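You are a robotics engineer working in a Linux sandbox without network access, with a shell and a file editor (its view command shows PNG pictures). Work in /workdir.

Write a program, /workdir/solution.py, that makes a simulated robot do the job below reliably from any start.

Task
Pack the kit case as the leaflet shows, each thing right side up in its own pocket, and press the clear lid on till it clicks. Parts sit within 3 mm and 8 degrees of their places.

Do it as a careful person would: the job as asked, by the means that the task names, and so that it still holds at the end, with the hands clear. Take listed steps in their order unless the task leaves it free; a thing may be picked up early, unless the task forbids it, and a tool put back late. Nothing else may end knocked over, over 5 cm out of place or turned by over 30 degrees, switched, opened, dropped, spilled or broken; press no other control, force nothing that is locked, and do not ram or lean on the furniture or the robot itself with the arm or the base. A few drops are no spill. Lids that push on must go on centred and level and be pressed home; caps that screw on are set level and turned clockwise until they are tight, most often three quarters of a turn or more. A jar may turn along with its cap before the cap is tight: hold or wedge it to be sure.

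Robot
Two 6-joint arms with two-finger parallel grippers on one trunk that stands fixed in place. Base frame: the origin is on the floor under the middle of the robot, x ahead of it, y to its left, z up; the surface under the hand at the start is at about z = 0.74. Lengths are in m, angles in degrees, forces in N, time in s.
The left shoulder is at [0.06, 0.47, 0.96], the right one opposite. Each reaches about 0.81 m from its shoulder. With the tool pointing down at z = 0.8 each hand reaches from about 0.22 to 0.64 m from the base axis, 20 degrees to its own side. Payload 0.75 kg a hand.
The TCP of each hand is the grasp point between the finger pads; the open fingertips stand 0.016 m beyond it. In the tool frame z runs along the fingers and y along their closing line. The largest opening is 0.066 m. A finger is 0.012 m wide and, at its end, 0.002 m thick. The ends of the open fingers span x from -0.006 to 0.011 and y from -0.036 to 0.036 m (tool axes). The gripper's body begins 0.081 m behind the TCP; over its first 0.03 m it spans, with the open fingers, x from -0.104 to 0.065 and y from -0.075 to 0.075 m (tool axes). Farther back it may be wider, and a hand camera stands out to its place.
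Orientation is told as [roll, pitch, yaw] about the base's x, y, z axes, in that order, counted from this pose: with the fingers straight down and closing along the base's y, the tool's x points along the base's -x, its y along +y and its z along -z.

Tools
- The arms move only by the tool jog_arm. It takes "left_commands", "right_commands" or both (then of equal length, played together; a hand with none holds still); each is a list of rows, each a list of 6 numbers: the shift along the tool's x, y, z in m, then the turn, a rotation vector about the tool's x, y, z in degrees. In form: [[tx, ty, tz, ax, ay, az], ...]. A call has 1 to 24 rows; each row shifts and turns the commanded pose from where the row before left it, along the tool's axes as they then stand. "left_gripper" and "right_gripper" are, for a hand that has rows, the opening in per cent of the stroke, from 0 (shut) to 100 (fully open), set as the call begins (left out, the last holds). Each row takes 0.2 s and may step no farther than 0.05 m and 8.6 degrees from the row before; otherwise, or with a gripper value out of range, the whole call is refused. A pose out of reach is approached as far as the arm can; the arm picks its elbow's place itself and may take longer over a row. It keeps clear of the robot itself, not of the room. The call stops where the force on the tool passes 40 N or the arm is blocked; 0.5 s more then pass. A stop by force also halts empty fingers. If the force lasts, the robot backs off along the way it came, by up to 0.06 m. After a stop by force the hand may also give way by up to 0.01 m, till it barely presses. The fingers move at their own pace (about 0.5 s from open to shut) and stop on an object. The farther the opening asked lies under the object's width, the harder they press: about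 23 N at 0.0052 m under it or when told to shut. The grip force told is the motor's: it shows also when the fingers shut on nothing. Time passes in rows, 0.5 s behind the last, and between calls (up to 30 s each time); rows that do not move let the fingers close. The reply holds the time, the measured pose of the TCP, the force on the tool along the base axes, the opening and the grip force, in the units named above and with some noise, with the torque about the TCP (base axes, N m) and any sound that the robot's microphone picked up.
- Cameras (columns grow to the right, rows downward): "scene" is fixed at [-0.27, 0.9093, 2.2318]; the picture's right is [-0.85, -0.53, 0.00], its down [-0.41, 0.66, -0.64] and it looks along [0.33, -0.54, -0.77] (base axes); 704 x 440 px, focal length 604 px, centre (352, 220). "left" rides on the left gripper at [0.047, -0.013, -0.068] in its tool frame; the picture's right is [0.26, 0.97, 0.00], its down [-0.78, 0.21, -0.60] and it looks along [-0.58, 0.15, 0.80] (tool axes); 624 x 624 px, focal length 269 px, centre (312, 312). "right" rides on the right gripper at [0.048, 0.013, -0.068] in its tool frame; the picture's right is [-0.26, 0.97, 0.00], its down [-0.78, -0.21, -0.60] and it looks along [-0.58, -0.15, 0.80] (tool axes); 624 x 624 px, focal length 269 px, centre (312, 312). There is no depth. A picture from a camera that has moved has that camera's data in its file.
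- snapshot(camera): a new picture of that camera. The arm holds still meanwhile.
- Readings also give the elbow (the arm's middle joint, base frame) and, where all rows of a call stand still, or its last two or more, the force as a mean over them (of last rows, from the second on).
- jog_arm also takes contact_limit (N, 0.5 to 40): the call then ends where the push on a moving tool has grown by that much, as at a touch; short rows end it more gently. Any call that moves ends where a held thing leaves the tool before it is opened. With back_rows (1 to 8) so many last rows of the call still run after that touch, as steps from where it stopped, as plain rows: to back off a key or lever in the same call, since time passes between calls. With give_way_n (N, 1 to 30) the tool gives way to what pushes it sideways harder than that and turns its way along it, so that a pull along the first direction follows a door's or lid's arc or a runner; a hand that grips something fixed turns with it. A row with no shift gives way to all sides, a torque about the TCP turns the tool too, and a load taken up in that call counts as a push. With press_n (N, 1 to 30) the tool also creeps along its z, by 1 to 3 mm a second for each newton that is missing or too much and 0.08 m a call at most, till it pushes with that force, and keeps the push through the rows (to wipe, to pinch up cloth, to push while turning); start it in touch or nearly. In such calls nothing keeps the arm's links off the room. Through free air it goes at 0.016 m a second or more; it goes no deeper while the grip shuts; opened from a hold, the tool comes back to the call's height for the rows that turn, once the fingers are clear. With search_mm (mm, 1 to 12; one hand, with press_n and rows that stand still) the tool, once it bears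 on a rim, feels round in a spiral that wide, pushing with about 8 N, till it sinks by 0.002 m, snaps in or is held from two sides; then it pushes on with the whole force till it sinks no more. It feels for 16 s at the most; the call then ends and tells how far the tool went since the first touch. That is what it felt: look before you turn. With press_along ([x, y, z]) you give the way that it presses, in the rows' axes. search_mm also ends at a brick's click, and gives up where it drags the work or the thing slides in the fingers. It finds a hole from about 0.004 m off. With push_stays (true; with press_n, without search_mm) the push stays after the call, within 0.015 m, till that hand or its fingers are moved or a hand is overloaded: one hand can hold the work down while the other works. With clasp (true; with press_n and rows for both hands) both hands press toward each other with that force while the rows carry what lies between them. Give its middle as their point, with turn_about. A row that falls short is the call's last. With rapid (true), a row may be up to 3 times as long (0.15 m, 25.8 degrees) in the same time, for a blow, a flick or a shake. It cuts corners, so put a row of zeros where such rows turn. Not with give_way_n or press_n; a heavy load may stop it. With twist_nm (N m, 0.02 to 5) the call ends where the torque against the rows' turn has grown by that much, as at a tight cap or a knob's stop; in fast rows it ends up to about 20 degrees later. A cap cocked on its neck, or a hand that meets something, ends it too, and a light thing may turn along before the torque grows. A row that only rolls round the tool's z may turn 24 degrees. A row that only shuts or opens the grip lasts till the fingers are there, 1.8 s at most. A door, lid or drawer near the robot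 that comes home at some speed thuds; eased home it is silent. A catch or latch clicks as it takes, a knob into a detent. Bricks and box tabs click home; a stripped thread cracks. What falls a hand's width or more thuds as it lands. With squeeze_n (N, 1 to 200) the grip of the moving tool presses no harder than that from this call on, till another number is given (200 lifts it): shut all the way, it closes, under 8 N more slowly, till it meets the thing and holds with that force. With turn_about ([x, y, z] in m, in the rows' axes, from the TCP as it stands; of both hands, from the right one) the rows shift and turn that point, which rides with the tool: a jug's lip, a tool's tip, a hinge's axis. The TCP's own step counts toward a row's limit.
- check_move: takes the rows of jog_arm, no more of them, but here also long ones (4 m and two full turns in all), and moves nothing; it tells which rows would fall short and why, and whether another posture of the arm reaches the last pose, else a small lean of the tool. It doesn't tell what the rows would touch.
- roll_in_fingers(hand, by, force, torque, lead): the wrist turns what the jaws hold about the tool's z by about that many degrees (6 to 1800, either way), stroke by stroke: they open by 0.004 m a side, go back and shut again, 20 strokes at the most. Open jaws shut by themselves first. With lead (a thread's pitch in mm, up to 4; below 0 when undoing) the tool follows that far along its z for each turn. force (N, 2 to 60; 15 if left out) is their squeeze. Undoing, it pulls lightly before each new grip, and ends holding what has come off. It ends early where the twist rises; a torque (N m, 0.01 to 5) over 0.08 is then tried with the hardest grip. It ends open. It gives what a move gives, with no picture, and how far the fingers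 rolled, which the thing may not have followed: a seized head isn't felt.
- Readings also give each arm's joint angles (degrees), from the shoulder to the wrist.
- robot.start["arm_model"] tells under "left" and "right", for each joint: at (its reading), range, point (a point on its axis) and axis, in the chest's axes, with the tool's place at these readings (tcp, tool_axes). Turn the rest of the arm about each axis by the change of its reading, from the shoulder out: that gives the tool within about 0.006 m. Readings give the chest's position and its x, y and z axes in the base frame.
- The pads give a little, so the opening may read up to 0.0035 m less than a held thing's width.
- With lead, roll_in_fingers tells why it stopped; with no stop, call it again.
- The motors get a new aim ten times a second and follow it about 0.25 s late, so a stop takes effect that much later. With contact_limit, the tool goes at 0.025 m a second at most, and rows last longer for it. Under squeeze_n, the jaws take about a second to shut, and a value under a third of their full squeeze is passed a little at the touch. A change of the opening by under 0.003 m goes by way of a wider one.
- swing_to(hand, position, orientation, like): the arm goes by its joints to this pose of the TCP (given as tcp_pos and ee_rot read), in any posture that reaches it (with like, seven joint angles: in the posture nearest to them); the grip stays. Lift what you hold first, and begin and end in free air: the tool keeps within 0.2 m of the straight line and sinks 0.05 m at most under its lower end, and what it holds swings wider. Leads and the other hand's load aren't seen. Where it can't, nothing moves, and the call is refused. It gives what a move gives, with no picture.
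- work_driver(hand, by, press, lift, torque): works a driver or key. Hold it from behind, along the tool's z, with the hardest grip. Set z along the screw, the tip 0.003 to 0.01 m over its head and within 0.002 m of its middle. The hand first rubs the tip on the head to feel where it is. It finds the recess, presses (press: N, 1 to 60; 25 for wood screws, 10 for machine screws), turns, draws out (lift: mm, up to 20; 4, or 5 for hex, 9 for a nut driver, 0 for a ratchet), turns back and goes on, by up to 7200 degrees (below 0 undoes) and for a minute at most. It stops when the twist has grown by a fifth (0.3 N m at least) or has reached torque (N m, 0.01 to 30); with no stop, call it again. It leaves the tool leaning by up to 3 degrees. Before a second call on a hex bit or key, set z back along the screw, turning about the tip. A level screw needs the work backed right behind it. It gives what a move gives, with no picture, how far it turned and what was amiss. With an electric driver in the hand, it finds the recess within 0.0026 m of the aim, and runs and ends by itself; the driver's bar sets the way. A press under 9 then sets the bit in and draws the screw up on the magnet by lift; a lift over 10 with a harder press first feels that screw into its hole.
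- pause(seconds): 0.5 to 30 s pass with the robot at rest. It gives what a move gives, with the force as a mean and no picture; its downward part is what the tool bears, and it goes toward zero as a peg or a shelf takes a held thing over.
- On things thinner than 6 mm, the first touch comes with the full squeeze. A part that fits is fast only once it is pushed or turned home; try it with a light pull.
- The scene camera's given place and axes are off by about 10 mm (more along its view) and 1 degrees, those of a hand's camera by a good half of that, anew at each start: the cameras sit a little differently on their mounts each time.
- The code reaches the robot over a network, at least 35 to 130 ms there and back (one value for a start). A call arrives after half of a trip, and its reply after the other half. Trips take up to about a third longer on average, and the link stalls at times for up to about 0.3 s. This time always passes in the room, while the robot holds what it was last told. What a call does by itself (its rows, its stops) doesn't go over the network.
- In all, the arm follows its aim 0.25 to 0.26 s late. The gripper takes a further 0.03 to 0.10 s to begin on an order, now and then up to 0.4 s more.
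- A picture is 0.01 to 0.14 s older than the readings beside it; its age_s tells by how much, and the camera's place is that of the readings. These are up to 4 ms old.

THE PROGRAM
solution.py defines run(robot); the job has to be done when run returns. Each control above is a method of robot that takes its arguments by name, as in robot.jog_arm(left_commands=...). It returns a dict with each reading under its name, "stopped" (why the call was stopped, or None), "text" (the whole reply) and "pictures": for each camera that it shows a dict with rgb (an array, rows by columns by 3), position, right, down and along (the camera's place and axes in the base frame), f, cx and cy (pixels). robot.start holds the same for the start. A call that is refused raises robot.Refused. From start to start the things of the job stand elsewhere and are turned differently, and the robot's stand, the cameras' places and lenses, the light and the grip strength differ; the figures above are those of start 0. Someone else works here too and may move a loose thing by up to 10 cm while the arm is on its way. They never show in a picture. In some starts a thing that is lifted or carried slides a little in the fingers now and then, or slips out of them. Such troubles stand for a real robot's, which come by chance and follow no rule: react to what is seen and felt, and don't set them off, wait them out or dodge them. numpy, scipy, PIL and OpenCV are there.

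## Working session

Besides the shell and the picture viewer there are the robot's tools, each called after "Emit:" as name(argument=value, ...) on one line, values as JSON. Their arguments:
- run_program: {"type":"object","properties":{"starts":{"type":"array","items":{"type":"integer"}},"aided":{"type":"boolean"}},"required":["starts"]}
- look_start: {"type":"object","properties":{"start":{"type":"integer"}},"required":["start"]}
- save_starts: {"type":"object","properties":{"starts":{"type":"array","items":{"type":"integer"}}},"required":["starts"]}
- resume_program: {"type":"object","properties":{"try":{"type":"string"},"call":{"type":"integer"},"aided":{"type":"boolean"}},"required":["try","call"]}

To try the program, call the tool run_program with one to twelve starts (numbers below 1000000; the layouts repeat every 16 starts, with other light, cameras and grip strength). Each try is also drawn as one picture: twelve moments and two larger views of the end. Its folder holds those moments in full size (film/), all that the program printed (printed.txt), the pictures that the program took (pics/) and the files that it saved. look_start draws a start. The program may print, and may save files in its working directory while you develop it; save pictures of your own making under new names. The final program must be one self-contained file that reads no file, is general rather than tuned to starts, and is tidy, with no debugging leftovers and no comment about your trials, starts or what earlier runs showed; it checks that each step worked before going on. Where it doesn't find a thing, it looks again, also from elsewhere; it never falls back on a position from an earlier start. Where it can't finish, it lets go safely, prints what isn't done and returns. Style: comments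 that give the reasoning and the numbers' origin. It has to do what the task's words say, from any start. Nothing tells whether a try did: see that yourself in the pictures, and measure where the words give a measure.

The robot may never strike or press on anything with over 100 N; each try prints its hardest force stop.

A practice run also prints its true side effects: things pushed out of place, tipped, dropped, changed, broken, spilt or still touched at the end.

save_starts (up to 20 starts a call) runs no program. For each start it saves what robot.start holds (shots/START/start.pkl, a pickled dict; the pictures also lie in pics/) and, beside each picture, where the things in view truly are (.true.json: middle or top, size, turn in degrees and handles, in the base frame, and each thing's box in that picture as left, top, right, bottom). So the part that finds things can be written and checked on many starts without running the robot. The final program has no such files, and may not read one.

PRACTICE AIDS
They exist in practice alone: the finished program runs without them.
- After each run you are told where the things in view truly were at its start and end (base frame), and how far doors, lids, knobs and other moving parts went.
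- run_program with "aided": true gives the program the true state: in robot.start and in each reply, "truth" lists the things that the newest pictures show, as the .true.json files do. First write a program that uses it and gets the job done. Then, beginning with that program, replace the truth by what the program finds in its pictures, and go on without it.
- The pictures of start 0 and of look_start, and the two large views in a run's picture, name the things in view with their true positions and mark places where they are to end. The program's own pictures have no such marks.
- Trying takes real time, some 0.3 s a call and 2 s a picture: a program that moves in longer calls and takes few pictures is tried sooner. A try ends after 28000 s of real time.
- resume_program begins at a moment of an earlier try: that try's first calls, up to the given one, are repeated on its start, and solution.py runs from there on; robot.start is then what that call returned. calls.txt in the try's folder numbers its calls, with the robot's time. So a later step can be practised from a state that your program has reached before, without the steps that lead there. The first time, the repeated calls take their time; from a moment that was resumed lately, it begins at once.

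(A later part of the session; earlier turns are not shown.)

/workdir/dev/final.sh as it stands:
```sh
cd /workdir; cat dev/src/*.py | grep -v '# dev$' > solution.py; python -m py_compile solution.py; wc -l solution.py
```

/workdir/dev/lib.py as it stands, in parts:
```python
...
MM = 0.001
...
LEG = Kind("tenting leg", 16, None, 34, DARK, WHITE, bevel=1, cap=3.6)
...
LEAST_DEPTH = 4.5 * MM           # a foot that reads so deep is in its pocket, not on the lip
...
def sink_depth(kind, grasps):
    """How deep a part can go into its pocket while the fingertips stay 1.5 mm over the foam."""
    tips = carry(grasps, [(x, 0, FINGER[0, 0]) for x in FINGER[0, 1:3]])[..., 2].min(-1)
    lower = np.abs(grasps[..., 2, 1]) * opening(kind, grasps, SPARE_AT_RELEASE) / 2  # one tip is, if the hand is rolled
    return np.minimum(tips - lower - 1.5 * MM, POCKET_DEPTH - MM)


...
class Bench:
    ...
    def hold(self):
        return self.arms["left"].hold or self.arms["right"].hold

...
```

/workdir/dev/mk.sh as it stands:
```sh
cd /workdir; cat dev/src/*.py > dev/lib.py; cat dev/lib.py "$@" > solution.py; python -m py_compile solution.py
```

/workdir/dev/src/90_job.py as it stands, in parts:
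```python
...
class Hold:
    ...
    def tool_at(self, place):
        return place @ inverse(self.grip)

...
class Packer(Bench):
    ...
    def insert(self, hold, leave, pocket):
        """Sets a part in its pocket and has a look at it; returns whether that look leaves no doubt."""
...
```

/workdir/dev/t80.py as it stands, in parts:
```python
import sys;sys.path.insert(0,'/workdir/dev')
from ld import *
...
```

```bash
cd /workdir; cat dev/src/80_robot.py; cat dev/sum.py; cat dev/e8.py; cat dev/rec.py
```

```text
# ---------------------------------------------------------------- getting to know the scene

# Tool places (x, y, heading, tilt; degrees) for the left arm, mirrored for the right one. From
# SURVEY_HEIGHT their views overlap and cover all of the table that the arms reach.
SURVEY = ((0.58, 0.10, -55, 20), (0.56, 0.28, -65, -15), (0.58, 0.40, -55, -20), (0.54, 0.53, -10, -25),
          (0.38, 0.18, -15, -25), (0.43, 0.09, 30, -25), (0.38, 0.54, 10, -25), (0.39, 0.45, -20, -25))
SURVEY_HEIGHT = 0.94
FIRST_LOOKS = ((0.42, 0.12, -45, 0), (0.36, 0.02, -45, 0), (0.32, 0.08, -20, 10),
               (0.42, 0.2, -80, 5), (0.3, 0.2, -30, 10))
REST = (0.30, 0.52, 0, 0)


def mirrored(arm, place, height):
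    x, y, heading, tilt = place
    sign = 1 if arm.side == "left" else -1
    return pose([x, sign * y, height], hand_rotation(sign * heading * DEG, tilt * DEG))


def calibration_postures(arm, case, view, count):
    """Postures far apart from one another that all show the case well, clear of things behind it."""
    draw, tries = np.random.default_rng(0).uniform, 3000
    centre = case.place[:3, 3]
    spots = np.c_[centre[:2] + draw(-0.25, 0.25, (tries, 2)), draw(0.87, 1.03, tries)]
    out = spots - SHOULDER[arm.side]
    headings = np.arctan2(out[:, 1], out[:, 0]) + draw(-110, 110, tries) * DEG
    rolls = turn(np.outer(draw(-25, 25, tries) * DEG, [1, 0, 0]))
    tools = pose(spots, hand_rotation(headings, draw(-30, 25, tries) * DEG) @ rolls)
    joints, cameras = arm.joints_for(tools), tools @ inverse(view.tool) @ view.camera
    local = carry(inverse(cameras), carry(case.place, case.outline()[::6, :3]))
    shown = sample(view.open, local[..., :2] / np.maximum(local[..., 2:], 0.004) * view.focal + view.centre) > 0
    body, far_edge = carry(tools, gripper_points(FULL_GAP)[::5]), carry(case.place, corners(*TRAY, 0))[:, 0].max()
    good = np.flatnonzero((leeway(arm.side, joints) > 8 * DEG) & (shown.mean(1) > 0.8)
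                          & (body[..., 2].min(1) > TABLE + 0.11) & (body[..., 0].max(1) < far_edge + 0.05))
    sight = cameras[good, :3, 3] - centre
    good = good[np.argsort((sight ** 2).sum(1) / sight[:, 2])[:max(60, len(good) // 2)]]  # near and steep
    chosen = [arm.joints]
    for _ in range(min(count, len(good))):
        apart = np.linalg.norm((joints[good, None] - np.array(chosen)) * [3, 2, 2, 2, 2, 1], axis=2).min(1)
        chosen.append(joints[good[apart.argmax()]])
    return chosen[1:]


def moving_points(arm):
    """Points on the gripper and under its load, in tool axes."""
    if arm.hold is None:
        return gripper_points(FULL_GAP)
    return np.vstack([gripper_points(arm.hold.span), arm.hold.extent])


class Bench:
    """Both arms, and what they know of the table. One arm works while the other rests aside."""

    def __init__(self, robot):
        self.arms = {side: Arm(robot, side) for side in SIDES}
        self.scene = Scene()
        self.working = None
        self.last_place = np.array([0.45, 0])          # where a part was last reached for or held
        self.draw = np.random.default_rng(1).uniform  # so that no two searches look from the same places

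    @property
    def hold(self):
        return self.arms["left"].hold or self.arms["right"].hold

    def travel(self, arm, goal, within=25 * MM):
        """Takes the arm and what it holds to a tool pose, over all things. Empty fingers open wide."""
        if self.working is not arm:
            self.rest()
        self.working = arm
        arm.follow(route(arm, goal, self.scene.terrain(), moving_points(arm)), None if arm.hold else FULL_GAP)
        if np.linalg.norm(arm.tool[:3, 3] - goal[:3, 3]) > within:
            raise Trouble(f"the {arm.side} arm did not get to its place")

    def rest(self):
        if self.working is not None:
            self.travel(self.working, mirrored(self.working, REST, 1.02))
            self.working = None

    def calibrate(self):
        """Shows each arm the case from many postures, then the table; returns views of the table."""
        case, calibration, views = self.scene.case, Calibration(self.arms), []
        case.place = None
        for arm in self.arms.values():
            arm.errors = np.zeros(18)

        def swing(arm, q):
            arm.follow(sweep(arm, arm.joints, q))

        def sight(arm):
            view = look(arm)
            fit = None if case.place is None else case.fit(view, case.place, ROUGH_CASE, COARSE)
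            if fit is None or fit.share < 0.6 or fit.hits < 80:
                fit = case.search(view)
            if fit is not None:
                case.place = fit.place if case.place is None else case.place
                calibration.add(view, fit)
                calibration.solve(case)
                view.update()
                return view

        for arm in self.arms.values():
            swing(arm, arm.joints_for(mirrored(arm, REST, 1.02)))
        for arm in self.arms.values():
            for place in FIRST_LOOKS:
                swing(arm, arm.joints_for(mirrored(arm, place, 1.0)))
                view = sight(arm)
                if view:
                    break
            else:
                raise Trouble(f"the {arm.side} hand does not find the case")
            own, postures = [view], calibration_postures(arm, case, view, 10)
            while postures:
                swing(arm, postures.pop(np.argmin([np.abs(q - arm.joints).max() for q in postures])))
                own.append(sight(arm))
            own = [view for view in own if view]
            around = carry(case.place, rectangle(0.33, 0.24, TABLE - FOAM_TOP, 5 * MM)[:, :3])
            pixels = [view.project(around)[None] for view in own]
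            arm.mat_colour = np.median(np.vstack([sample(view.rgb, at)[sample(view.open, at) > 0]
                                                  for view, at in zip(own, pixels)]), 0)
            views += own[::3]
            for place in SURVEY:
                swing(arm, arm.joints_for(mirrored(arm, place, SURVEY_HEIGHT)))
                views.append(look(arm))
                fit = case.fit(views[-1], case.place, ROUGH_CASE / 5, FINE)
                if fit.hits > 150 and fit.share > 0.6:
                    calibration.add(views[-1], fit)
            calibration.solve(case)
            swing(arm, arm.joints_for(mirrored(arm, REST, 1.02)))
        for view in views:
            view.update()
        return views

    def can_look_from(self, arm, tools, terrain):
        clear = terrain.headroom(carry(tools, moving_points(arm))) > 10 * MM
        return clear & (leeway(arm.side, arm.joints_for(tools)) > 0)

    def survey(self):
        """Looks over the whole table anew, from all the places that are clear."""
        views, terrain = [], self.scene.terrain()
        for arm in sorted(self.arms.values(), key=lambda arm: arm is not self.working):
            for place in SURVEY:
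                height = SURVEY_HEIGHT + 0.06 * bool(arm.hold and arm.hold.kind is LID)
                nearby = place + self.draw(-1, 1, (8, 4)) * [0.015, 0.015, 10, 0]
                tools = np.array([mirrored(arm, near, height) for near in nearby])
                for tool in tools[self.can_look_from(arm, tools, terrain)][:1]:
                    self.travel(arm, tool)
                    view = look(arm)
                    view.open = view.without(arm.hold.hides(view) if arm.hold else [], 4)
                    views.append(view)
        self.find_case(views)
        self.scene.take_stock(views, self.hold and self.hold.kind)
        if self.hold is None and self.scene.lid is None:
            self.hunt_lid()
        for kind in SEARCH_ORDER:
            if self.hold is None and kind is not RING and self.scene.missing(kind) > 0:
                self.hunt(kind, views)

    def hunt_lid(self):
        """A lid that does not stand on the table lies about where it was last held, for it cannot roll."""
        lead = np.r_[self.last_place + self.draw(-0.02, 0.02, 2), TABLE + 0.085]
        place = search_fallen_lid(self.look_round(lead), lead)
        if place is not None:
            self.scene.note(Part(LID, place))

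    def hunt(self, kind, views):
        """For a part that does not stand on the table, looks closely where the hand last was, then at all like it."""
        scene = self.scene

        def traces(views):
            return [scene.traces(kind, view) for view in views]

        rows, columns = np.indices(scene.ground.shape)
        away = np.hypot(*(np.array([columns, rows]).T - to_cells(self.last_place)).T) * MAP_CELL
        likely = scene.ground / (1 + (away / 0.25) ** 2)
        for lead in [np.r_[self.last_place, FOAM_TOP]] + leads(kind, views, traces(views), likely, 4):
            near = self.look_round(lead) if scene.missing(kind) > 0 else []
            around = np.zeros_like(scene.ground)
            fill(around, lead + circle(0.035, 0)[:, :3], 1)
            for closer in leads(kind, near, traces(near), around, 1) if len(near) > 1 else []:
                place = search_fallen(kind, near, traces(near), closer)
                if place is not None:
                    scene.note_found(Part(kind, place))
        if scene.missing(kind) > 0:  # what was refuted may have been the part after all
            scene.refuted = [part for part in scene.refuted if part.kind is not kind]

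    def look_round(self, point):
        """Close views of a point from as many sides as the nearer arm can reach."""
        arm = self.arms["left" if point[1] > 0 else "right"]
        views, terrain, count = [], self.scene.terrain(), 8000
        tools = pose(rotation=hand_rotation(self.draw(-180, 180, count) * DEG, self.draw(-30, 35, count) * DEG))
        cameras = tools @ arm.read_mount
        eyes = point + np.c_[self.draw(-0.11, 0.11, (count, 2)), self.draw(0.15, 0.19, count)]
        tools[:, :3, 3] = eyes - cameras[:, :3, 3]
        rays = ((point - eyes)[:, None] @ cameras[:, :3, :3])[:, 0]
        across, down = (rays[:, :2] / rays[:, 2:]).T
        # The fingers hide the picture's lower half, and the picture ends 1.16 focal lengths from its middle.
        good = np.flatnonzero((np.abs(across) < 0.55) & (down < -0.35) & (down > -0.65) & (rays[:, 2] > 0))
        good = good[self.can_look_from(arm, tools[good], terrain)]
        for azimuth in np.arange(4) * 90 * DEG if len(good) else []:
            wanted = point + [0.1 * np.cos(azimuth), 0.1 * np.sin(azimuth), 0.16]
            turning = np.abs(arm.joints_for(tools[good]) - arm.joints).max(1)
            best = good[(np.linalg.norm(eyes[good] - wanted, axis=1) + 0.01 * turning).argmin()]
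            self.travel(arm, tools[best], np.inf)  # a picture from short of the place serves as well
            views.append(look(arm))
        return views

    def find_case(self, views):
        """Where it stands, the case shows 0.6 of its outline or more; a wrong place 0.38 at most."""
        case = self.scene.case

        def fit_at(place):
            shown = steep_views(views, [view.open for view in views], place[:3, 3])
            return Fit(*shown, case.packed_outline, levelled(place, FOAM_TOP), ON_TABLE, (5, 3, 2, 2))

        fit = fit_at(case.place)
        note('find_case', fit.hits, fit.share)  # dev
        if fit.share < 0.5:  # it may have been moved, by 10 cm at most; the leaflet's picture of it is farther off
            guesses = [found.place for found in map(case.search, views)
                       if found and np.linalg.norm((found.place - case.place)[:2, 3]) < 0.13]
            guesses += list(case.place @ pose(grid(*[(-7, 0, 7)] * 2, 0)))
            fit = max([fit] + [fit_at(guess) for guess in guesses], key=lambda fit: fit.share)
            note('find_case again', len(guesses), fit.hits, fit.share)  # dev
        if fit.share > 0.45:
            case.place = levelled(fit.place, FOAM_TOP)
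import sys,glob,re
for f in sorted(glob.glob(f'/workdir/runs/{int(sys.argv[1]):03d}_start*/notes.txt')):
    T=open(f).read().split('\n');s=re.findall(r'start(\d+)',f)[0]
    att=' '.join('%s%s'%tuple(l.split()[-3:-1]) for l in T if 'ATTEMPT' in l).replace('0-1','.')
    chk=[float(l.split()[3]) for l in T if l.startswith('   check')]
    print(s,'L%d'%(int(s)%16),'DONE' if any(l.startswith('DONE') for l in T) else 'FAILED','att',att,'| chk %.2f'%min(chk+[9]),'slid',sum('SLID' in l for l in T),'relay',sum('relay' in l for l in T),'press',[l.split()[1] for l in T if l.startswith('   press')])
    for i,l in enumerate(T):
        if re.search(r'TROUBLE|STOP|ANCHOR|Error|pocket |stock \[\(',l): print('     ',i+1,l.strip()[:170])

def run(robot):
    global STATE
    snap, last = robot.snapshot, {}
    class R:
        def __getattr__(s, k): return getattr(robot, k)
        def snapshot(s, **k): r = snap(**k); last['truth'] = r.get('truth'); return r
    try:
        p = Packer(R()); sc = p.scene
        def STATE():
            f = sys._getframe(2); d = dict(case=sc.case.place, filled=[k.filled for k in sc.case.pockets], loose=[(k.kind.name, k.place) for k in sc.loose], lid=sc.lid and sc.lid.place, truth=last.get('truth'))
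            L = f.f_locals
            if p.hold: d['hold'] = (p.hold.kind.name, p.hold.grip)
            if 'part' in L: d['part'] = (L['part'].kind.name, L['part'].place)
            if 'mouth' in L: d['mouth'] = L['mouth']
            LOG['errors'] = {s: a.errors for s, a in p.arms.items()}; LOG['mat'] = {s: a.mat_colour for s, a in p.arms.items()}; LOG['leaflet'] = sc.leaflet
            if not sc.loose and not any(d['filled']): LOG['case'] = sc.case.place
            return d
        LOG['truth'] = robot.start.get('truth')
        p.pack(); p.rest(); note('DONE', p.arms['left'].reply['time'], p.arms['right'].reply['time'])
    except Exception as e: note(traceback.format_exc()); print('exception', e)
    dump()


# ---- development only: keeps every view and reply
import pickle, time, sys, traceback
LOG = {'views': [], 'moves': [], 'notes': []}
_look = look
def look(arm, *a, **k):
    v = _look(arm, *a, **k)
    LOG['views'].append(dict(tag=sys._getframe(1).f_code.co_name, side=arm.side, joints=v.joints, gap=v.gap, errors=arm.errors.copy(),
        mount=arm.read_mount, png=cv2.imencode('.png', v.rgb)[1], time=arm.reply['time'], state=STATE()))
    v.index = len(LOG['views']) - 1
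    return v
STATE = lambda: None
_follow = Arm.follow
def follow(self, path, *a, **k):
    q0 = self.joints; b = self.bias.copy()
    r = True
    try: _follow(self, path, *a, **k)
    except Trouble: note('STOP', self.reply['stopped'], self.reply['text'][:300]); raise
    LOG['moves'].append(dict(side=self.side, q0=q0, want=path[-1], got=self.joints, n=len(path), bias=b, time=self.reply['time'], ok=r,
        force=self.reply[self.side + '_force'], gap=self.gap, by=sys._getframe(2).f_code.co_name))
Arm.follow = follow
_notes = open('notes.txt', 'w')
def note(*a):
    print(*['[' + ' '.join('%.1f' % v for v in x.ravel()) + ']' if isinstance(x, np.ndarray) else '%.2f' % x if isinstance(x, (float, np.floating)) else x for x in a], file=_notes, flush=True)
def dump():
    pickle.dump(LOG, open('log.pkl', 'wb'))
```

```bash
cd /workdir; sh dev/final.sh; awk 'length>120 {print FILENAME": "FNR": "length": "$0}' solution.py; python dev/unused.py; df -h /workdir | tail -1; sh dev/mk.sh dev/rec.py dev/e8.py
```

```text
2330 solution.py
solution.py: 2125: 121:             inside = np.clip(sink_depth(kind, hold.tool_at(in_case)) - MM, LEAST_DEPTH, (7.5 if kind is LEG else 6) * MM)
undefined set()
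/dev/vda        252G   18G   64G  22% /
```

```bash
cd /workdir; python - <<'E'
import sys;sys.path.insert(0,'/workdir/dev');from ed import *
sub('90_job.py',"""            inside = np.clip(sink_depth(kind, hold.tool_at(in_case)) - MM, LEAST_DEPTH, (7.5 if kind is LEG else 6) * MM)
""","""            surely = (7.5 if kind is LEG else 6) * MM
            inside = np.clip(sink_depth(kind, hold.tool_at(in_case)) - MM, LEAST_DEPTH, surely)
""")
E
sh dev/mk.sh dev/rec.py dev/e8.py
```

```text
(no output)
```

Emit:
run_program(starts=[2010,2003,2013,2014,2015,2016,2017,2018])

```text
start 2010: the program ran to its end; ended at 1051 s after 767 calls; force stops 0; side effects: none; picture: runs/048_start2010/film.png
truly, at the start (base frame, m): kit case middle [0.406, -0.127, 0.751], turned -92.0 degrees; red switch box middle [0.262, -0.181, 0.751], turned -97.0 degrees; brown switch box middle [0.348, -0.564, 0.751], turned -83.0 degrees; blue switch box middle [0.378, -0.383, 0.751], turned 145.0 degrees; white controller pack middle [0.263, -0.348, 0.751], turned -109.0 degrees; white controller pack middle [0.31, -0.452, 0.751], turned -115.0 degrees; purple ball middle [0.37, 0.202, 0.757], turned 137.0 degrees; black ball seat middle [0.479, 0.086, 0.751], turned 26.0 degrees; cable tin middle [0.583, -0.107, 0.752], turned 170.0 degrees; tenting leg middle [0.413, 0.301, 0.757], turned -110.0 degrees; tenting leg middle [0.365, 0.294, 0.757], turned 101.0 degrees; tenting leg middle [0.551, 0.225, 0.757], turned -82.0 degrees; tenting leg middle [0.313, 0.323, 0.757], turned -5.0 degrees; brass knob middle [0.559, 0.183, 0.751], turned 57.0 degrees; brass knob middle [0.316, 0.112, 0.751], turned 160.0 degrees; screw vial middle [0.274, 0.072, 0.76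], turned 96.0 degrees
truly, at the end (base frame, m): kit case middle [0.404, -0.125, 0.751], turned -92.0 degrees; red switch box middle [0.467, -0.041, 0.761], turned 88.0 degrees; brown switch box middle [0.465, -0.127, 0.761], turned 89.0 degrees; blue switch box middle [0.461, -0.212, 0.761], turned -92.0 degrees; white controller pack middle [0.401, -0.229, 0.761], turned -92.0 degrees; white controller pack middle [0.403, -0.187, 0.761], turned -92.0 degrees; purple ball middle [0.408, -0.023, 0.767], turned 116.0 degrees; black ball seat middle [0.407, -0.073, 0.761], turned 6.0 degrees; cable tin middle [0.404, -0.13, 0.762], turned 179.0 degrees; tenting leg middle [0.347, -0.043, 0.767], turned 169.0 degrees; tenting leg middle [0.346, -0.072, 0.767], turned 76.0 degrees; tenting leg middle [0.347, -0.014, 0.767], turned -117.0 degrees; tenting leg middle [0.345, -0.099, 0.767], turned 19.0 degrees; brass knob middle [0.343, -0.162, 0.761], turned 56.0 degrees; brass knob middle [0.345, -0.13, 0.761], turned 139.0 degrees; screw vial middle [0.342, -0.194, 0.77], turned 136.0 degrees
Taking stock again, because the tenting leg does not go in.

start 2003: the program ran to its end; ended at 1175 s after 804 calls; force stops 0; side effects: none; picture: runs/048_start2003/film.png
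truly, at the start (base frame, m): kit case middle [0.487, -0.122, 0.751], turned 1.0 degrees; red switch box middle [0.454, -0.398, 0.751], turned -10.0 degrees; brown switch box middle [0.432, -0.509, 0.751], turned -14.0 degrees; blue switch box middle [0.445, -0.455, 0.751], turned 11.0 degrees; white controller pack middle [0.41, -0.309, 0.751], turned -45.0 degrees; white controller pack middle [0.353, -0.272, 0.751], turned 0.0 degrees; purple ball middle [0.676, 0.297, 0.757], turned -69.0 degrees; black ball seat middle [0.422, 0.216, 0.751], turned -112.0 degrees; cable tin middle [0.388, 0.328, 0.752], turned -99.0 degrees; tenting leg middle [0.492, 0.265, 0.757], turned 68.0 degrees; tenting leg middle [0.572, 0.143, 0.757], turned 151.0 degrees; tenting leg middle [0.651, 0.101, 0.757], turned -158.0 degrees; tenting leg middle [0.366, 0.136, 0.757], turned -156.0 degrees; brass knob middle [0.485, 0.196, 0.751], turned -115.0 degrees; brass knob middle [0.747, 0.228, 0.751], turned 42.0 degrees; screw vial middle [0.651, 0.16, 0.76], turned 62.0 degrees
truly, at the end (base frame, m): kit case middle [0.48, -0.129, 0.751], turned 1.0 degrees; red switch box middle [0.394, -0.07, 0.761], turned 0.0 degrees; brown switch box middle [0.479, -0.069, 0.761], turned 1.0 degrees; blue switch box middle [0.564, -0.068, 0.761], turned -180.0 degrees; white controller pack middle [0.584, -0.128, 0.761], turned -180.0 degrees; white controller pack middle [0.542, -0.129, 0.761], turned 0.0 degrees; purple ball middle [0.378, -0.13, 0.767], turned -99.0 degrees; black ball seat middle [0.428, -0.13, 0.761], turned -170.0 degrees; cable tin middle [0.486, -0.128, 0.762], turned -158.0 degrees; tenting leg middle [0.429, -0.189, 0.767], turned -11.0 degrees; tenting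 leg middle [0.4, -0.19, 0.767], turned 71.0 degrees; tenting leg middle [0.373, -0.19, 0.767], turned 53.0 degrees; tenting leg middle [0.457, -0.189, 0.767], turned 135.0 degrees; brass knob middle [0.52, -0.188, 0.761], turned 176.0 degrees; brass knob middle [0.488, -0.189, 0.761], turned -108.0 degrees; screw vial middle [0.552, -0.188, 0.77], turned 2.0 degrees
Taking stock again, because the blue switch box does not go in.

start 2013: the program ran to its end; ended at 913 s after 657 calls; force stops 0; side effects: none; picture: runs/048_start2013/film.png
truly, at the start (base frame, m): kit case middle [0.468, -0.12, 0.751], turned -90.0 degrees; red switch box middle [0.388, -0.305, 0.751], turned 88.0 degrees; brown switch box middle [0.309, -0.56, 0.751], turned -112.0 degrees; blue switch box middle [0.618, -0.189, 0.751], turned -65.0 degrees; white controller pack middle [0.367, -0.457, 0.751], turned 96.0 degrees; white controller pack middle [0.384, -0.525, 0.751], turned 110.0 degrees; purple ball middle [0.71, 0.279, 0.757], turned 137.0 degrees; black ball seat middle [0.454, 0.239, 0.751], turned -178.0 degrees; cable tin middle [0.332, 0.13, 0.752], turned 67.0 degrees; tenting leg middle [0.383, 0.046, 0.757], turned 49.0 degrees; tenting leg middle [0.624, 0.113, 0.757], turned 148.0 degrees; tenting leg middle [0.32, 0.247, 0.757], turned -128.0 degrees; tenting leg middle [0.602, 0.056, 0.757], turned 162.0 degrees; brass knob middle [0.522, 0.077, 0.751], turned -15.0 degrees; brass knob middle [0.627, -0.021, 0.751], turned 114.0 degrees; screw vial middle [0.292, 0.033, 0.76], turned 67.0 degrees
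truly, at the end (base frame, m): kit case middle [0.468, -0.12, 0.751], turned -90.0 degrees; red switch box middle [0.528, -0.035, 0.761], turned -90.0 degrees; brown switch box middle [0.527, -0.121, 0.761], turned -90.0 degrees; blue switch box middle [0.528, -0.206, 0.761], turned -90.0 degrees; white controller pack middle [0.468, -0.182, 0.761], turned 90.0 degrees; white controller pack middle [0.467, -0.225, 0.761], turned 90.0 degrees; purple ball middle [0.466, -0.019, 0.767], turned 87.0 degrees; black ball seat middle [0.468, -0.068, 0.761], turned 99.0 degrees; cable tin middle [0.468, -0.127, 0.762], turned 38.0 degrees; tenting leg middle [0.407, -0.012, 0.767], turned 51.0 degrees; tenting leg middle [0.408, -0.068, 0.767], turned 100.0 degrees; tenting leg middle [0.408, -0.041, 0.767], turned 167.0 degrees; tenting leg middle [0.408, -0.097, 0.767], turned 123.0 degrees; brass knob middle [0.407, -0.159, 0.761], turned -5.0 degrees; brass knob middle [0.408, -0.127, 0.761], turned -135.0 degrees; screw vial middle [0.407, -0.191, 0.77], turned 115.0 degrees
Taking stock again, because the lube pot is not as it was.

start 2014: the program ran to its end; ended at 893 s after 612 calls; force stops 0; side effects: none; picture: runs/048_start2014/film.png
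truly, at the start (base frame, m): kit case middle [0.468, -0.02, 0.751], turned -90.0 degrees; red switch box middle [0.41, -0.245, 0.751], turned 93.0 degrees; brown switch box middle [0.4, -0.372, 0.751], turned -65.0 degrees; blue switch box middle [0.339, -0.206, 0.751], turned 7.0 degrees; white controller pack middle [0.292, -0.305, 0.751], turned 25.0 degrees; white controller pack middle [0.311, -0.468, 0.751], turned -22.0 degrees; purple ball middle [0.64, 0.057, 0.757], turned 5.0 degrees; black ball seat middle [0.378, 0.166, 0.751], turned 173.0 degrees; cable tin middle [0.641, 0.365, 0.752], turned -145.0 degrees; tenting leg middle [0.643, 0.286, 0.757], turned 111.0 degrees; tenting leg middle [0.369, 0.232, 0.757], turned -61.0 degrees; tenting leg middle [0.637, -0.012, 0.757], turned 42.0 degrees; tenting leg middle [0.464, 0.398, 0.757], turned 81.0 degrees; brass knob middle [0.445, 0.344, 0.751], turned -120.0 degrees; brass knob middle [0.39, 0.278, 0.751], turned -24.0 degrees; screw vial middle [0.32, -0.035, 0.76], turned 126.0 degrees
truly, at the end (base frame, m): kit case middle [0.466, -0.02, 0.751], turned -90.0 degrees; red switch box middle [0.526, 0.064, 0.761], turned 90.0 degrees; brown switch box middle [0.526, -0.021, 0.761], turned -90.0 degrees; blue switch box middle [0.525, -0.106, 0.761], turned 90.0 degrees; white controller pack middle [0.465, -0.125, 0.761], turned 90.0 degrees; white controller pack middle [0.466, -0.082, 0.761], turned -90.0 degrees; purple ball middle [0.466, 0.082, 0.767], turned -86.0 degrees; black ball seat middle [0.467, 0.031, 0.761], turned 163.0 degrees; cable tin middle [0.466, -0.025, 0.762], turned 174.0 degrees; tenting leg middle [0.406, 0.061, 0.767], turned 71.0 degrees; tenting leg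 middle [0.406, 0.032, 0.767], turned -92.0 degrees; tenting leg middle [0.407, 0.088, 0.767], turned 91.0 degrees; tenting leg middle [0.407, 0.004, 0.767], turned 30.0 degrees; brass knob middle [0.407, -0.027, 0.761], turned -150.0 degrees; brass knob middle [0.407, -0.06, 0.761], turned -35.0 degrees; screw vial middle [0.405, -0.091, 0.77], turned 165.0 degrees
Taking stock again, because the lid does not click.

start 2015: the program ran to its end; ended at 806 s after 543 calls; force stops 0; side effects: none; picture: runs/048_start2015/film.png
truly, at the start (base frame, m): kit case middle [0.41, -0.099, 0.751], turned -93.0 degrees; red switch box middle [0.333, -0.408, 0.751], turned -96.0 degrees; brown switch box middle [0.323, -0.555, 0.751], turned 49.0 degrees; blue switch box middle [0.369, -0.306, 0.751], turned 137.0 degrees; white controller pack middle [0.27, -0.371, 0.751], turned -62.0 degrees; white controller pack middle [0.25, -0.469, 0.751], turned 25.0 degrees; purple ball middle [0.276, 0.01, 0.757], turned -79.0 degrees; black ball seat middle [0.502, 0.236, 0.751], turned -159.0 degrees; cable tin middle [0.559, -0.131, 0.752], turned -150.0 degrees; tenting leg middle [0.263, -0.104, 0.757], turned -20.0 degrees; tenting leg middle [0.44, 0.33, 0.757], turned 74.0 degrees; tenting leg middle [0.535, 0.04, 0.757], turned 46.0 degrees; tenting leg middle [0.292, 0.079, 0.757], turned -75.0 degrees; brass knob middle [0.274, 0.181, 0.751], turned 161.0 degrees; brass knob middle [0.388, 0.141, 0.751], turned -164.0 degrees; screw vial middle [0.339, 0.277, 0.76], turned 0.0 degrees
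truly, at the end (base frame, m): kit case middle [0.412, -0.098, 0.751], turned -93.0 degrees; red switch box middle [0.476, -0.015, 0.761], turned -92.0 degrees; brown switch box middle [0.471, -0.101, 0.761], turned 88.0 degrees; blue switch box middle [0.468, -0.185, 0.761], turned -93.0 degrees; white controller pack middle [0.409, -0.159, 0.761], turned -92.0 degrees; white controller pack middle [0.407, -0.201, 0.761], turned 87.0 degrees; purple ball middle [0.417, 0.005, 0.767], turned -52.0 degrees; black ball seat middle [0.413, -0.046, 0.761], turned 169.0 degrees; cable tin middle [0.411, -0.103, 0.762], turned -139.0 degrees; tenting leg middle [0.354, -0.043, 0.767], turned 27.0 degrees; tenting leg middle [0.356, 0.013, 0.767], turned 37.0 degrees; tenting leg middle [0.353, -0.07, 0.767], turned -36.0 degrees; tenting leg middle [0.355, -0.015, 0.767], turned -57.0 degrees; brass knob middle [0.35, -0.135, 0.761], turned -92.0 degrees; brass knob middle [0.351, -0.102, 0.761], turned -167.0 degrees; screw vial middle [0.348, -0.166, 0.77], turned 50.0 degrees
Taking stock again, because the tenting leg does not seem to sit in its pocket.

start 2016: the program ran to its end; ended at 985 s after 656 calls; force stops 0; side effects: none; picture: runs/048_start2016/film.png
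truly, at the start (base frame, m): kit case middle [0.418, -0.07, 0.751], turned -90.0 degrees; red switch box middle [0.285, -0.137, 0.751], turned 79.0 degrees; brown switch box middle [0.3, -0.511, 0.751], turned 139.0 degrees; blue switch box middle [0.258, -0.433, 0.751], turned -18.0 degrees; white controller pack middle [0.253, -0.218, 0.751], turned 99.0 degrees; white controller pack middle [0.248, -0.316, 0.751], turned 14.0 degrees; purple ball middle [0.453, 0.298, 0.757], turned 108.0 degrees; black ball seat middle [0.568, 0.12, 0.751], turned -10.0 degrees; cable tin middle [0.559, -0.037, 0.752], turned 7.0 degrees; tenting leg middle [0.356, -0.234, 0.757], turned -35.0 degrees; tenting leg middle [0.264, 0.192, 0.757], turned 30.0 degrees; tenting leg middle [0.377, 0.355, 0.757], turned 27.0 degrees; tenting leg middle [0.324, 0.31, 0.757], turned -21.0 degrees; brass knob middle [0.579, 0.031, 0.751], turned 140.0 degrees; brass knob middle [0.398, 0.262, 0.751], turned -60.0 degrees; screw vial middle [0.463, 0.148, 0.76], turned 14.0 degrees
truly, at the end (base frame, m): kit case middle [0.42, -0.066, 0.751], turned -90.0 degrees; red switch box middle [0.48, 0.018, 0.761], turned -90.0 degrees; brown switch box middle [0.48, -0.067, 0.761], turned -90.0 degrees; blue switch box middle [0.479, -0.153, 0.761], turned 90.0 degrees; white controller pack middle [0.419, -0.129, 0.761], turned 90.0 degrees; white controller pack middle [0.419, -0.171, 0.761], turned 90.0 degrees; purple ball middle [0.421, 0.036, 0.767], turned 58.0 degrees; black ball seat middle [0.42, -0.014, 0.761], turned -30.0 degrees; cable tin middle [0.419, -0.073, 0.762], turned 27.0 degrees; tenting leg middle [0.36, -0.015, 0.767], turned -35.0 degrees; tenting leg middle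 [0.36, -0.042, 0.767], turned 139.0 degrees; tenting leg middle [0.361, 0.013, 0.767], turned -13.0 degrees; tenting leg middle [0.361, 0.041, 0.767], turned -79.0 degrees; brass knob middle [0.359, -0.105, 0.761], turned 110.0 degrees; brass knob middle [0.36, -0.073, 0.761], turned -50.0 degrees; screw vial middle [0.36, -0.138, 0.77], turned 23.0 degrees
Taking stock again, because the red switch box is not as it was.

start 2017: the program ran to its end; ended at 902 s after 612 calls; force stops 0; side effects: none; picture: runs/048_start2017/film.png
truly, at the start (base frame, m): kit case middle [0.418, 0.03, 0.751], turned -90.0 degrees; red switch box middle [0.336, -0.303, 0.751], turned -178.0 degrees; brown switch box middle [0.368, -0.163, 0.751], turned -28.0 degrees; blue switch box middle [0.273, -0.003, 0.751], turned 125.0 degrees; white controller pack middle [0.318, -0.236, 0.751], turned -102.0 degrees; white controller pack middle [0.311, -0.399, 0.751], turned -1.0 degrees; purple ball middle [0.57, 0.363, 0.757], turned 133.0 degrees; black ball seat middle [0.354, 0.264, 0.751], turned 111.0 degrees; cable tin middle [0.565, -0.076, 0.752], turned -94.0 degrees; tenting leg middle [0.475, 0.362, 0.757], turned 48.0 degrees; tenting leg middle [0.456, 0.276, 0.757], turned 128.0 degrees; tenting leg middle [0.43, 0.209, 0.757], turned -146.0 degrees; tenting leg middle [0.324, 0.193, 0.757], turned -164.0 degrees; brass knob middle [0.256, 0.125, 0.751], turned 36.0 degrees; brass knob middle [0.241, 0.255, 0.751], turned 124.0 degrees; screw vial middle [0.536, 0.199, 0.76], turned 50.0 degrees
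truly, at the end (base frame, m): kit case middle [0.426, 0.037, 0.751], turned -90.0 degrees; blue switch box middle [0.485, -0.047, 0.761], turned 91.0 degrees; white controller pack middle [0.426, -0.024, 0.761], turned -90.0 degrees; white controller pack middle [0.426, -0.067, 0.761], turned -90.0 degrees; cable tin middle [0.426, 0.031, 0.762], turned -83.0 degrees; tenting leg middle [0.365, 0.089, 0.767], turned -1.0 degrees; tenting leg middle [0.365, 0.06, 0.767], turned 99.0 degrees; tenting leg middle [0.364, 0.116, 0.767], turned -175.0 degrees; brass knob middle [0.365, -0.002, 0.761], turned 96.0 degrees; brass knob middle [0.366, 0.029, 0.761], turned 4.0 degrees; screw vial middle [0.366, -0.035, 0.77], turned -10.0 degrees; lube pot middle [0.366, -0.07, 0.764], turned -46.0 degrees; clear lid middle [0.426, 0.037, 0.787], turned -89.0 degrees; green plug middle [0.318, -0.499, 0.746], turned -2.0 degrees; orange plug middle [0.268, -0.499, 0.746], turned -2.0 degrees; red plug middle [0.368, -0.499, 0.746], turned -2.0 degrees
Taking stock again, because the lid is not as it was.

start 2018: the program ran to its end; ended at 786 s after 559 calls; force stops 0; side effects: none; picture: runs/048_start2018/film.png
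truly, at the start (base frame, m): kit case middle [0.488, -0.063, 0.751], turned -173.0 degrees; red switch box middle [0.445, -0.419, 0.751], turned -95.0 degrees; brown switch box middle [0.387, -0.508, 0.751], turned 109.0 degrees; blue switch box middle [0.456, -0.225, 0.751], turned -84.0 degrees; white controller pack middle [0.436, -0.341, 0.751], turned 59.0 degrees; white controller pack middle [0.359, -0.283, 0.751], turned -32.0 degrees; purple ball middle [0.617, 0.292, 0.757], turned -141.0 degrees; black ball seat middle [0.687, 0.348, 0.751], turned 38.0 degrees; cable tin middle [0.473, 0.373, 0.752], turned 159.0 degrees; tenting leg middle [0.422, 0.086, 0.757], turned 9.0 degrees; tenting leg middle [0.398, 0.172, 0.757], turned 144.0 degrees; tenting leg middle [0.573, 0.115, 0.757], turned -107.0 degrees; tenting leg middle [0.324, 0.346, 0.757], turned 23.0 degrees; brass knob middle [0.473, 0.26, 0.751], turned -163.0 degrees; brass knob middle [0.544, 0.285, 0.751], turned 27.0 degrees; screw vial middle [0.555, 0.22, 0.76], turned -91.0 degrees
truly, at the end (base frame, m): kit case middle [0.489, -0.061, 0.751], turned -173.0 degrees; red switch box middle [0.58, -0.111, 0.761], turned -173.0 degrees; brown switch box middle [0.497, -0.12, 0.761], turned -173.0 degrees; blue switch box middle [0.411, -0.132, 0.761], turned -173.0 degrees; white controller pack middle [0.386, -0.075, 0.761], turned -173.0 degrees; white controller pack middle [0.427, -0.07, 0.761], turned 7.0 degrees; purple ball middle [0.59, -0.049, 0.767], turned 135.0 degrees; black ball seat middle [0.54, -0.055, 0.761], turned -43.0 degrees; cable tin middle [0.482, -0.062, 0.762], turned -164.0 degrees; tenting leg middle [0.561, 0.008, 0.767], turned -5.0 degrees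; tenting leg middle [0.534, 0.004, 0.767], turned -169.0 degrees; tenting leg middle [0.589, 0.012, 0.767], turned -101.0 degrees; tenting leg middle [0.506, 0.001, 0.767], turned 100.0 degrees; brass knob middle [0.443, -0.006, 0.761], turned -127.0 degrees; brass knob middle [0.475, -0.003, 0.761], turned -6.0 degrees; screw vial middle [0.411, -0.011, 0.77], turned -84.0 degrees
Taking stock again, because the red switch box is not as it was.
```

```bash
cd /workdir; cp dev/final_039.py solution.py; python dev/sum.py 48
```

```text
2003 L3 DONE att 01 02 . 01 01 01 . 02 10 00 01 00 00 00 01 00 00 00 00 | chk 0.76 slid 2 relay 9 press ['8', '13', '18']
      141 TROUBLE the blue switch box does not go in
      147 pocket blue switch box False 0.00 0.00 0.14 0.32 [-0.5 -5.0 2.5]
      408 pocket ball True 0.54 0.61 0.44 0.55 [0.5 -0.4 -3.4]
      526 pocket tenting leg True 0.53 0.54 0.83 0.84 [-1.5 0.0 0.0]
2010 L10 DONE att 03 00 01 00 00 00 01 00 00 00 01 01 01 21 01 22 02 01 | chk 0.78 slid 14 relay 1 press ['8']
      206 pocket red switch box False 0.40 0.96 0.38 0.85 [-3.9 0.1 6.9]
      207 pocket ball seat True 0.55 0.55 0.71 0.71 [0.4 0.4 -0.0]
      375 TROUBLE the tenting leg does not go in
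      381 pocket ball seat True 0.52 0.52 0.58 0.58 [0.1 0.1 1.3]
      382 pocket tenting leg False 0.03 -0.00 0.17 0.16 [0.8 0.0 7.3]
      522 pocket ball seat True 0.49 0.51 0.54 0.56 [-0.2 -0.0 1.3]
2013 L13 DONE att 00 00 01 00 00 1-1 00 00 01 00 00 00 00 01 00 00 03 00 | chk 0.71 slid 5 relay 3 press ['8']
      206 TROUBLE the lube pot is not as it was
      391 pocket tenting leg True 0.51 0.53 0.77 0.80 [1.0 -0.8 0.1]
      392 pocket tenting leg True 0.50 0.52 0.79 0.82 [0.4 0.9 -0.5]
      393 pocket tenting leg True 0.47 0.48 0.82 0.85 [0.1 2.4 -0.1]
2014 L14 DONE att 00 02 00 00 00 00 02 00 00 00 00 00 00 01 00 01 00 00 | chk 0.81 slid 1 relay 4 press ['8', '13', '18', '25', '8']
      388 TROUBLE the lid does not click
2015 L15 DONE att 00 00 01 01 01 00 00 00 00 00 00 01 01 00 00 01 00 | chk 0.13 slid 1 relay 2 press ['8', '13']
      352 TROUBLE the tenting leg does not seem to sit in its pocket
2016 L0 DONE att 01 00 00 01 00 00 10 00 00 00 00 01 00 01 01 11 01 00 | chk 0.65 slid 2 relay 2 press ['8']
      8 TROUBLE the red switch box is not as it was
      162 pocket controller pack False 0.22 0.91 0.32 0.81 [-4.7 0.0 6.6]
      173 pocket controller pack False 0.00 0.00 0.28 0.34 [-0.3 1.7 -1.3]
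      403 pocket tenting leg True 0.55 0.60 0.85 0.88 [-1.2 -0.0 0.7]
2017 L1 DONE att 00 00 00 00 00 00 01 00 00 00 01 01 01 01 00 01 00 | chk 0.58 slid 1 relay 1 press ['8', '13', '18']
      354 TROUBLE the lid is not as it was
2018 L2 DONE att 00 01 00 00 01 00 01 01 01 00 01 00 00 00 01 00 00 | chk 0.83 slid 0 relay 2 press ['8']
      8 TROUBLE the red switch box is not as it was
```

```bash
cd /workdir/runs; echo 2003; sed -n 75,150p 048_start2003/notes.txt | cut -c1-200; echo 2014; sed -n 372,415p 048_start2014/notes.txt | cut -c1-200
```

```text
2003
   line [0.3 0.2 -0.0] -0.37
   sink [-0.0 1.2 1.1] [4.0, 4.4, -0.1] inside 4.50
   bear 0 [0.1 1.4 -2.0] [-14.1, -14.8, 4.1]
   bear 1 [-0.5 1.0 -3.3] [-1.7, -1.8, 6.9]
   bear 2 [-0.7 1.0 -3.2] [-3.9, -3.4, 8.8]
   bear 3 [-0.8 0.9 -3.3] [-3.2, -2.7, 12.1]
   hand 61 55 0.95 [0.0 0.0 0.0 -0.0] | 0.95 [0.0 0.0 0.0 -0.2] gap 18.70
   case 61 113 0.96 [-2.6 -1.9 0.6] [0.1 -0.3 -0.2]
   hand 62 55 0.88 [0.1 0.1 0.1 -0.5] | 0.92 [0.2 0.1 0.2 -1.2] gap 18.70
   case 62 138 0.69 [-0.0 -0.0 0.8] [0.2 -0.3 0.0]
   line [0.5 -1.3 -0.1] 4.24
   line [0.0 -0.8 -0.1] 3.63
   line [-0.4 -1.0 0.0] 1.41
   sink [0.3 0.5 0.6] [-5.2, -5.9, -0.4] inside 4.50
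   bear 0 [-0.3 -0.1 -0.5] [-4.9, -4.9, 5.7]
   bear 1 [-0.7 0.1 -0.9] [-18.7, -18.9, 5.5]
   bear 2 [-0.1 2.1 -3.1] [17.0, 17.1, 7.7]
   bear 3 [-0.8 0.7 -3.1] [-18.2, -17.6, 9.8]
   hand 63 56 0.82 [0.0 0.0 0.0 -0.1] | 0.84 [0.0 0.0 -0.0 -0.5] gap 18.70
   case 63 113 0.95 [-1.3 -1.3 0.4] [0.1 -0.4 0.1]
   hand 64 55 0.77 [0.1 0.1 0.2 -0.3] | 0.78 [0.2 0.1 0.2 -0.8] gap 18.70
   case 64 170 0.85 [0.0 -0.0 0.3] [-0.1 -0.4 -0.1]
   line [2.2 -1.0 -0.1] 7.20
   line [1.3 -0.4 -0.2] 7.29
   line [0.2 0.4 0.1] 9.57
   sink [1.3 -0.6 0.5] [-13.8, -14.2, 0.1] inside 4.50
   bear 0 [1.5 -0.5 0.2] [-2.3, -1.7, 8.4]
   bear 1 [1.4 -0.3 -0.6] [-17.0, -16.9, 9.0]
   bear 2 [2.2 0.9 -2.8] [15.8, 14.9, 10.1]
   bear 3 [2.0 0.6 -2.8] [-5.3, -4.6, 12.3]
   hand 65 54 0.70 [0.5 0.1 0.3 -0.2] | 0.95 [0.8 0.0 0.4 -4.9] gap 18.70
   SLID
   case 65 109 0.95 [-0.4 -0.7 1.2] [-0.0 -0.4 -0.2]
   hand 66 54 0.91 [0.1 0.0 0.2 -0.2] | 0.91 [0.1 0.0 0.2 -0.5] gap 18.70
   case 66 151 0.79 [0.0 -0.0 1.4] [-0.0 -0.3 0.0]
   line [-3.7 -2.9 0.4] 2.62
   line [-1.1 -0.3 -0.0] 3.02
   line [0.6 -0.5 0.0] 3.70
   sink [-2.7 -0.9 1.5] [-8.8, -9.9, 0.3] inside 4.50
   bear 0 [-1.5 0.9 -0.8] [-17.3, -17.6, 5.3]
   bear 1 [-1.6 0.8 -3.2] [9.0, 10.3, 7.2]
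   bear 2 [-2.3 0.1 -3.1] [-4.2, -4.5, 6.1]
   bear 3 [-2.4 0.1 -3.1] [1.2, 2.0, 10.6]
   hand 67 54 0.95 [0.0 -0.0 -0.0 0.1] | 0.95 [-0.0 -0.0 -0.0 0.6] gap 18.70
   case 67 83 0.78 [-1.4 -1.3 0.9] [-0.0 0.0 -0.1]
   hand 68 54 0.78 [0.1 0.0 0.2 -0.2] | 0.78 [0.2 0.0 0.2 -0.6] gap 18.70
   case 68 89 0.49 [-0.0 0.0 0.9] [-0.0 0.0 0.0]
   line [-3.7 -2.7 0.6] 4.51
   line [-0.4 1.0 -0.0] 9.07
   line [0.1 1.0 -0.0] 9.30
   sink [-1.1 1.4 0.6] [8.3, 6.7, -0.3] inside 4.50
   bear 0 [-0.9 1.6 0.5] [-9.5, -10.1, 7.6]
   bear 1 [-0.9 1.5 0.4] [-11.1, -12.0, 7.8]
   bear 2 [-1.1 1.2 -1.8] [-4.2, -4.1, 6.8]
   bear 3 [-1.1 1.3 -1.9] [-10.1, -8.6, 13.4]
   hand 69 55 0.94 [0.0 -0.0 0.0 0.1] | 0.95 [-0.0 -0.0 -0.0 0.6] gap 18.70
   case 69 78 0.78 [-1.4 -1.9 1.5] [0.0 -0.1 0.1]
   hand 70 54 0.87 [0.2 0.1 0.2 -0.0] | 0.87 [0.2 0.0 0.3 -0.3] gap 18.70
   case 70 132 0.76 [-0.1 -0.1 1.4] [-0.0 -0.1 0.0]
   line [0.6 -2.9 0.4] 6.08
   line [0.0 0.7 -0.1] 7.14
   sink [-0.2 -2.2 0.8] [-2.4, -2.0, 0.1] inside 4.50
   bear 0 [-0.4 -1.8 0.7] [-2.3, -0.7, 9.2]
   bear 1 [-0.5 -1.6 0.6] [-14.1, -14.3, 7.8]
   bear 2 [-1.0 -1.7 0.3] [-4.3, -2.7, 9.6]
   bear 3 [-1.3 -1.6 0.3] [-1.7, 0.2, 13.8]
TROUBLE the blue switch box does not go in 
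   park 7.35 [330.0 30.0]
   hand 71 54 0.96 [0.2 0.0 0.1 0.1] | 0.96 [0.2 0.0 0.0 0.3] gap 18.70
   spot 71 10 1.00
   down [-0.0 2.5 1.5] [0.2 0.3 0.7]
find_case 2268 0.79
   pocket blue switch box False 0.00 0.00 0.14 0.32 [-0.5 -5.0 2.5]
   stock []
blue switch box right tilt -25 lean 0 cost 3.20  [330.0 31.6] t 387.90
   sight 88 105 0.96 [0.0 -0.4 0.3] [-0.0 -0.0 -0.1]
2014
   sight 186 404 0.94 [0.0 -0.1 -0.0] [-0.0 0.0 -0.0]
   off [-0.9 0.1 -1.0] held 187 149 0.89 [0.1 0.5 0.2] [0.0 -0.0 -0.0] gap 15.70
   move 1.08 False J [47.2 56.8 44.6 4.7 69.6 -47.3]
   hand 188 149 0.91 [-0.1 0.0 0.0 0.0] | 0.91 [-0.2 0.0 0.0 0.0] gap 15.70
   case 188 387 0.65 [0.9 0.1 0.4] [-0.3 0.0 -0.1]
   hand 189 100 0.91 [0.4 -0.4 0.1 -0.6] | 0.92 [0.4 -0.3 0.1 -0.7] gap 15.70
   case 189 742 0.68 [0.1 -0.0 0.4] [-0.4 0.1 -0.0]
   line [-0.1 0.4 -0.5] 3.34
   sink [0.5 -0.3 0.8] [-9.3, -8.7, -2.2] inside 6.00
   bear 0 [-2.1 1.2 -7.1] [-16.6, -17.2, -0.1]
   hand 190 99 0.50 [-0.1 -0.3 -0.3 0.2] | 0.55 [0.5 -0.1 -1.7 -0.2] gap 15.70
   ATTEMPT lid 0 0 -0.70
   press 8 [1.9, 2.7, 10.2] 
   press 13 [2.0, 0.6, 15.9] 
   press 18 [-7.4, -8.9, 16.9] 
   press 25 [3.3, 1.1, 24.5] 
TROUBLE the lid does not click 
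   park 4.43 [420.0 -270.0]
   hand 191 149 0.39 [-0.5 0.2 -0.1 -0.0] | 0.58 [-1.0 0.1 -0.8 0.9] gap 15.70
   spot 191 102 1.00
   down [-1.5 -0.3 -0.4] [0.1 -0.0 0.2]
find_case 2735 0.85
   stock []
lid right tilt -10 lean 0 cost 1.31  [418.0 -270.2] t 850.50
   sight 208 239 0.99 [-0.2 -0.1 0.5] [-0.0 -0.0 0.0]
   sight 209 384 0.87 [0.0 0.2 0.3] [-0.0 0.0 0.0]
   off [-2.0 -1.1 -1.1] held 210 150 0.86 [0.2 0.4 0.1] [-0.1 -0.1 0.2] gap 15.70
   move 1.06 False J [47.2 56.9 44.2 4.3 70.4 -46.8]
   hand 211 150 0.19 [-0.1 0.2 -0.4 0.1] | 0.91 [-0.2 0.2 -3.6 0.1] gap 15.70
   SLID
   case 211 426 0.70 [0.9 0.0 -0.0] [-0.4 0.3 -0.0]
   hand 212 101 0.93 [0.0 -0.0 0.0 -0.0] | 0.93 [0.1 -0.0 0.0 -0.0] gap 15.70
   case 212 796 0.71 [0.1 -0.0 0.2] [-0.2 -0.0 -0.0]
   line [-0.0 -0.5 -0.6] 4.12
   line [-0.7 -1.2 0.6] 1.87
   line [0.1 -0.2 -0.2] 3.41
   sink [-0.8 0.2 -4.1] [-13.5, -13.8, -5.2] inside 6.00
   bear 0 [-0.3 0.2 -8.7] [-9.0, -10.0, 1.4]
   hand 213 52 0.83 [0.1 -0.2 -0.2 -0.0] | 0.88 [1.2 -0.0 -0.7 -0.9] gap 15.70
   ATTEMPT lid 0 0 8.71
   press 8 [2.3, 2.1, 10.4] snap
DONE 858.60 893.10
```

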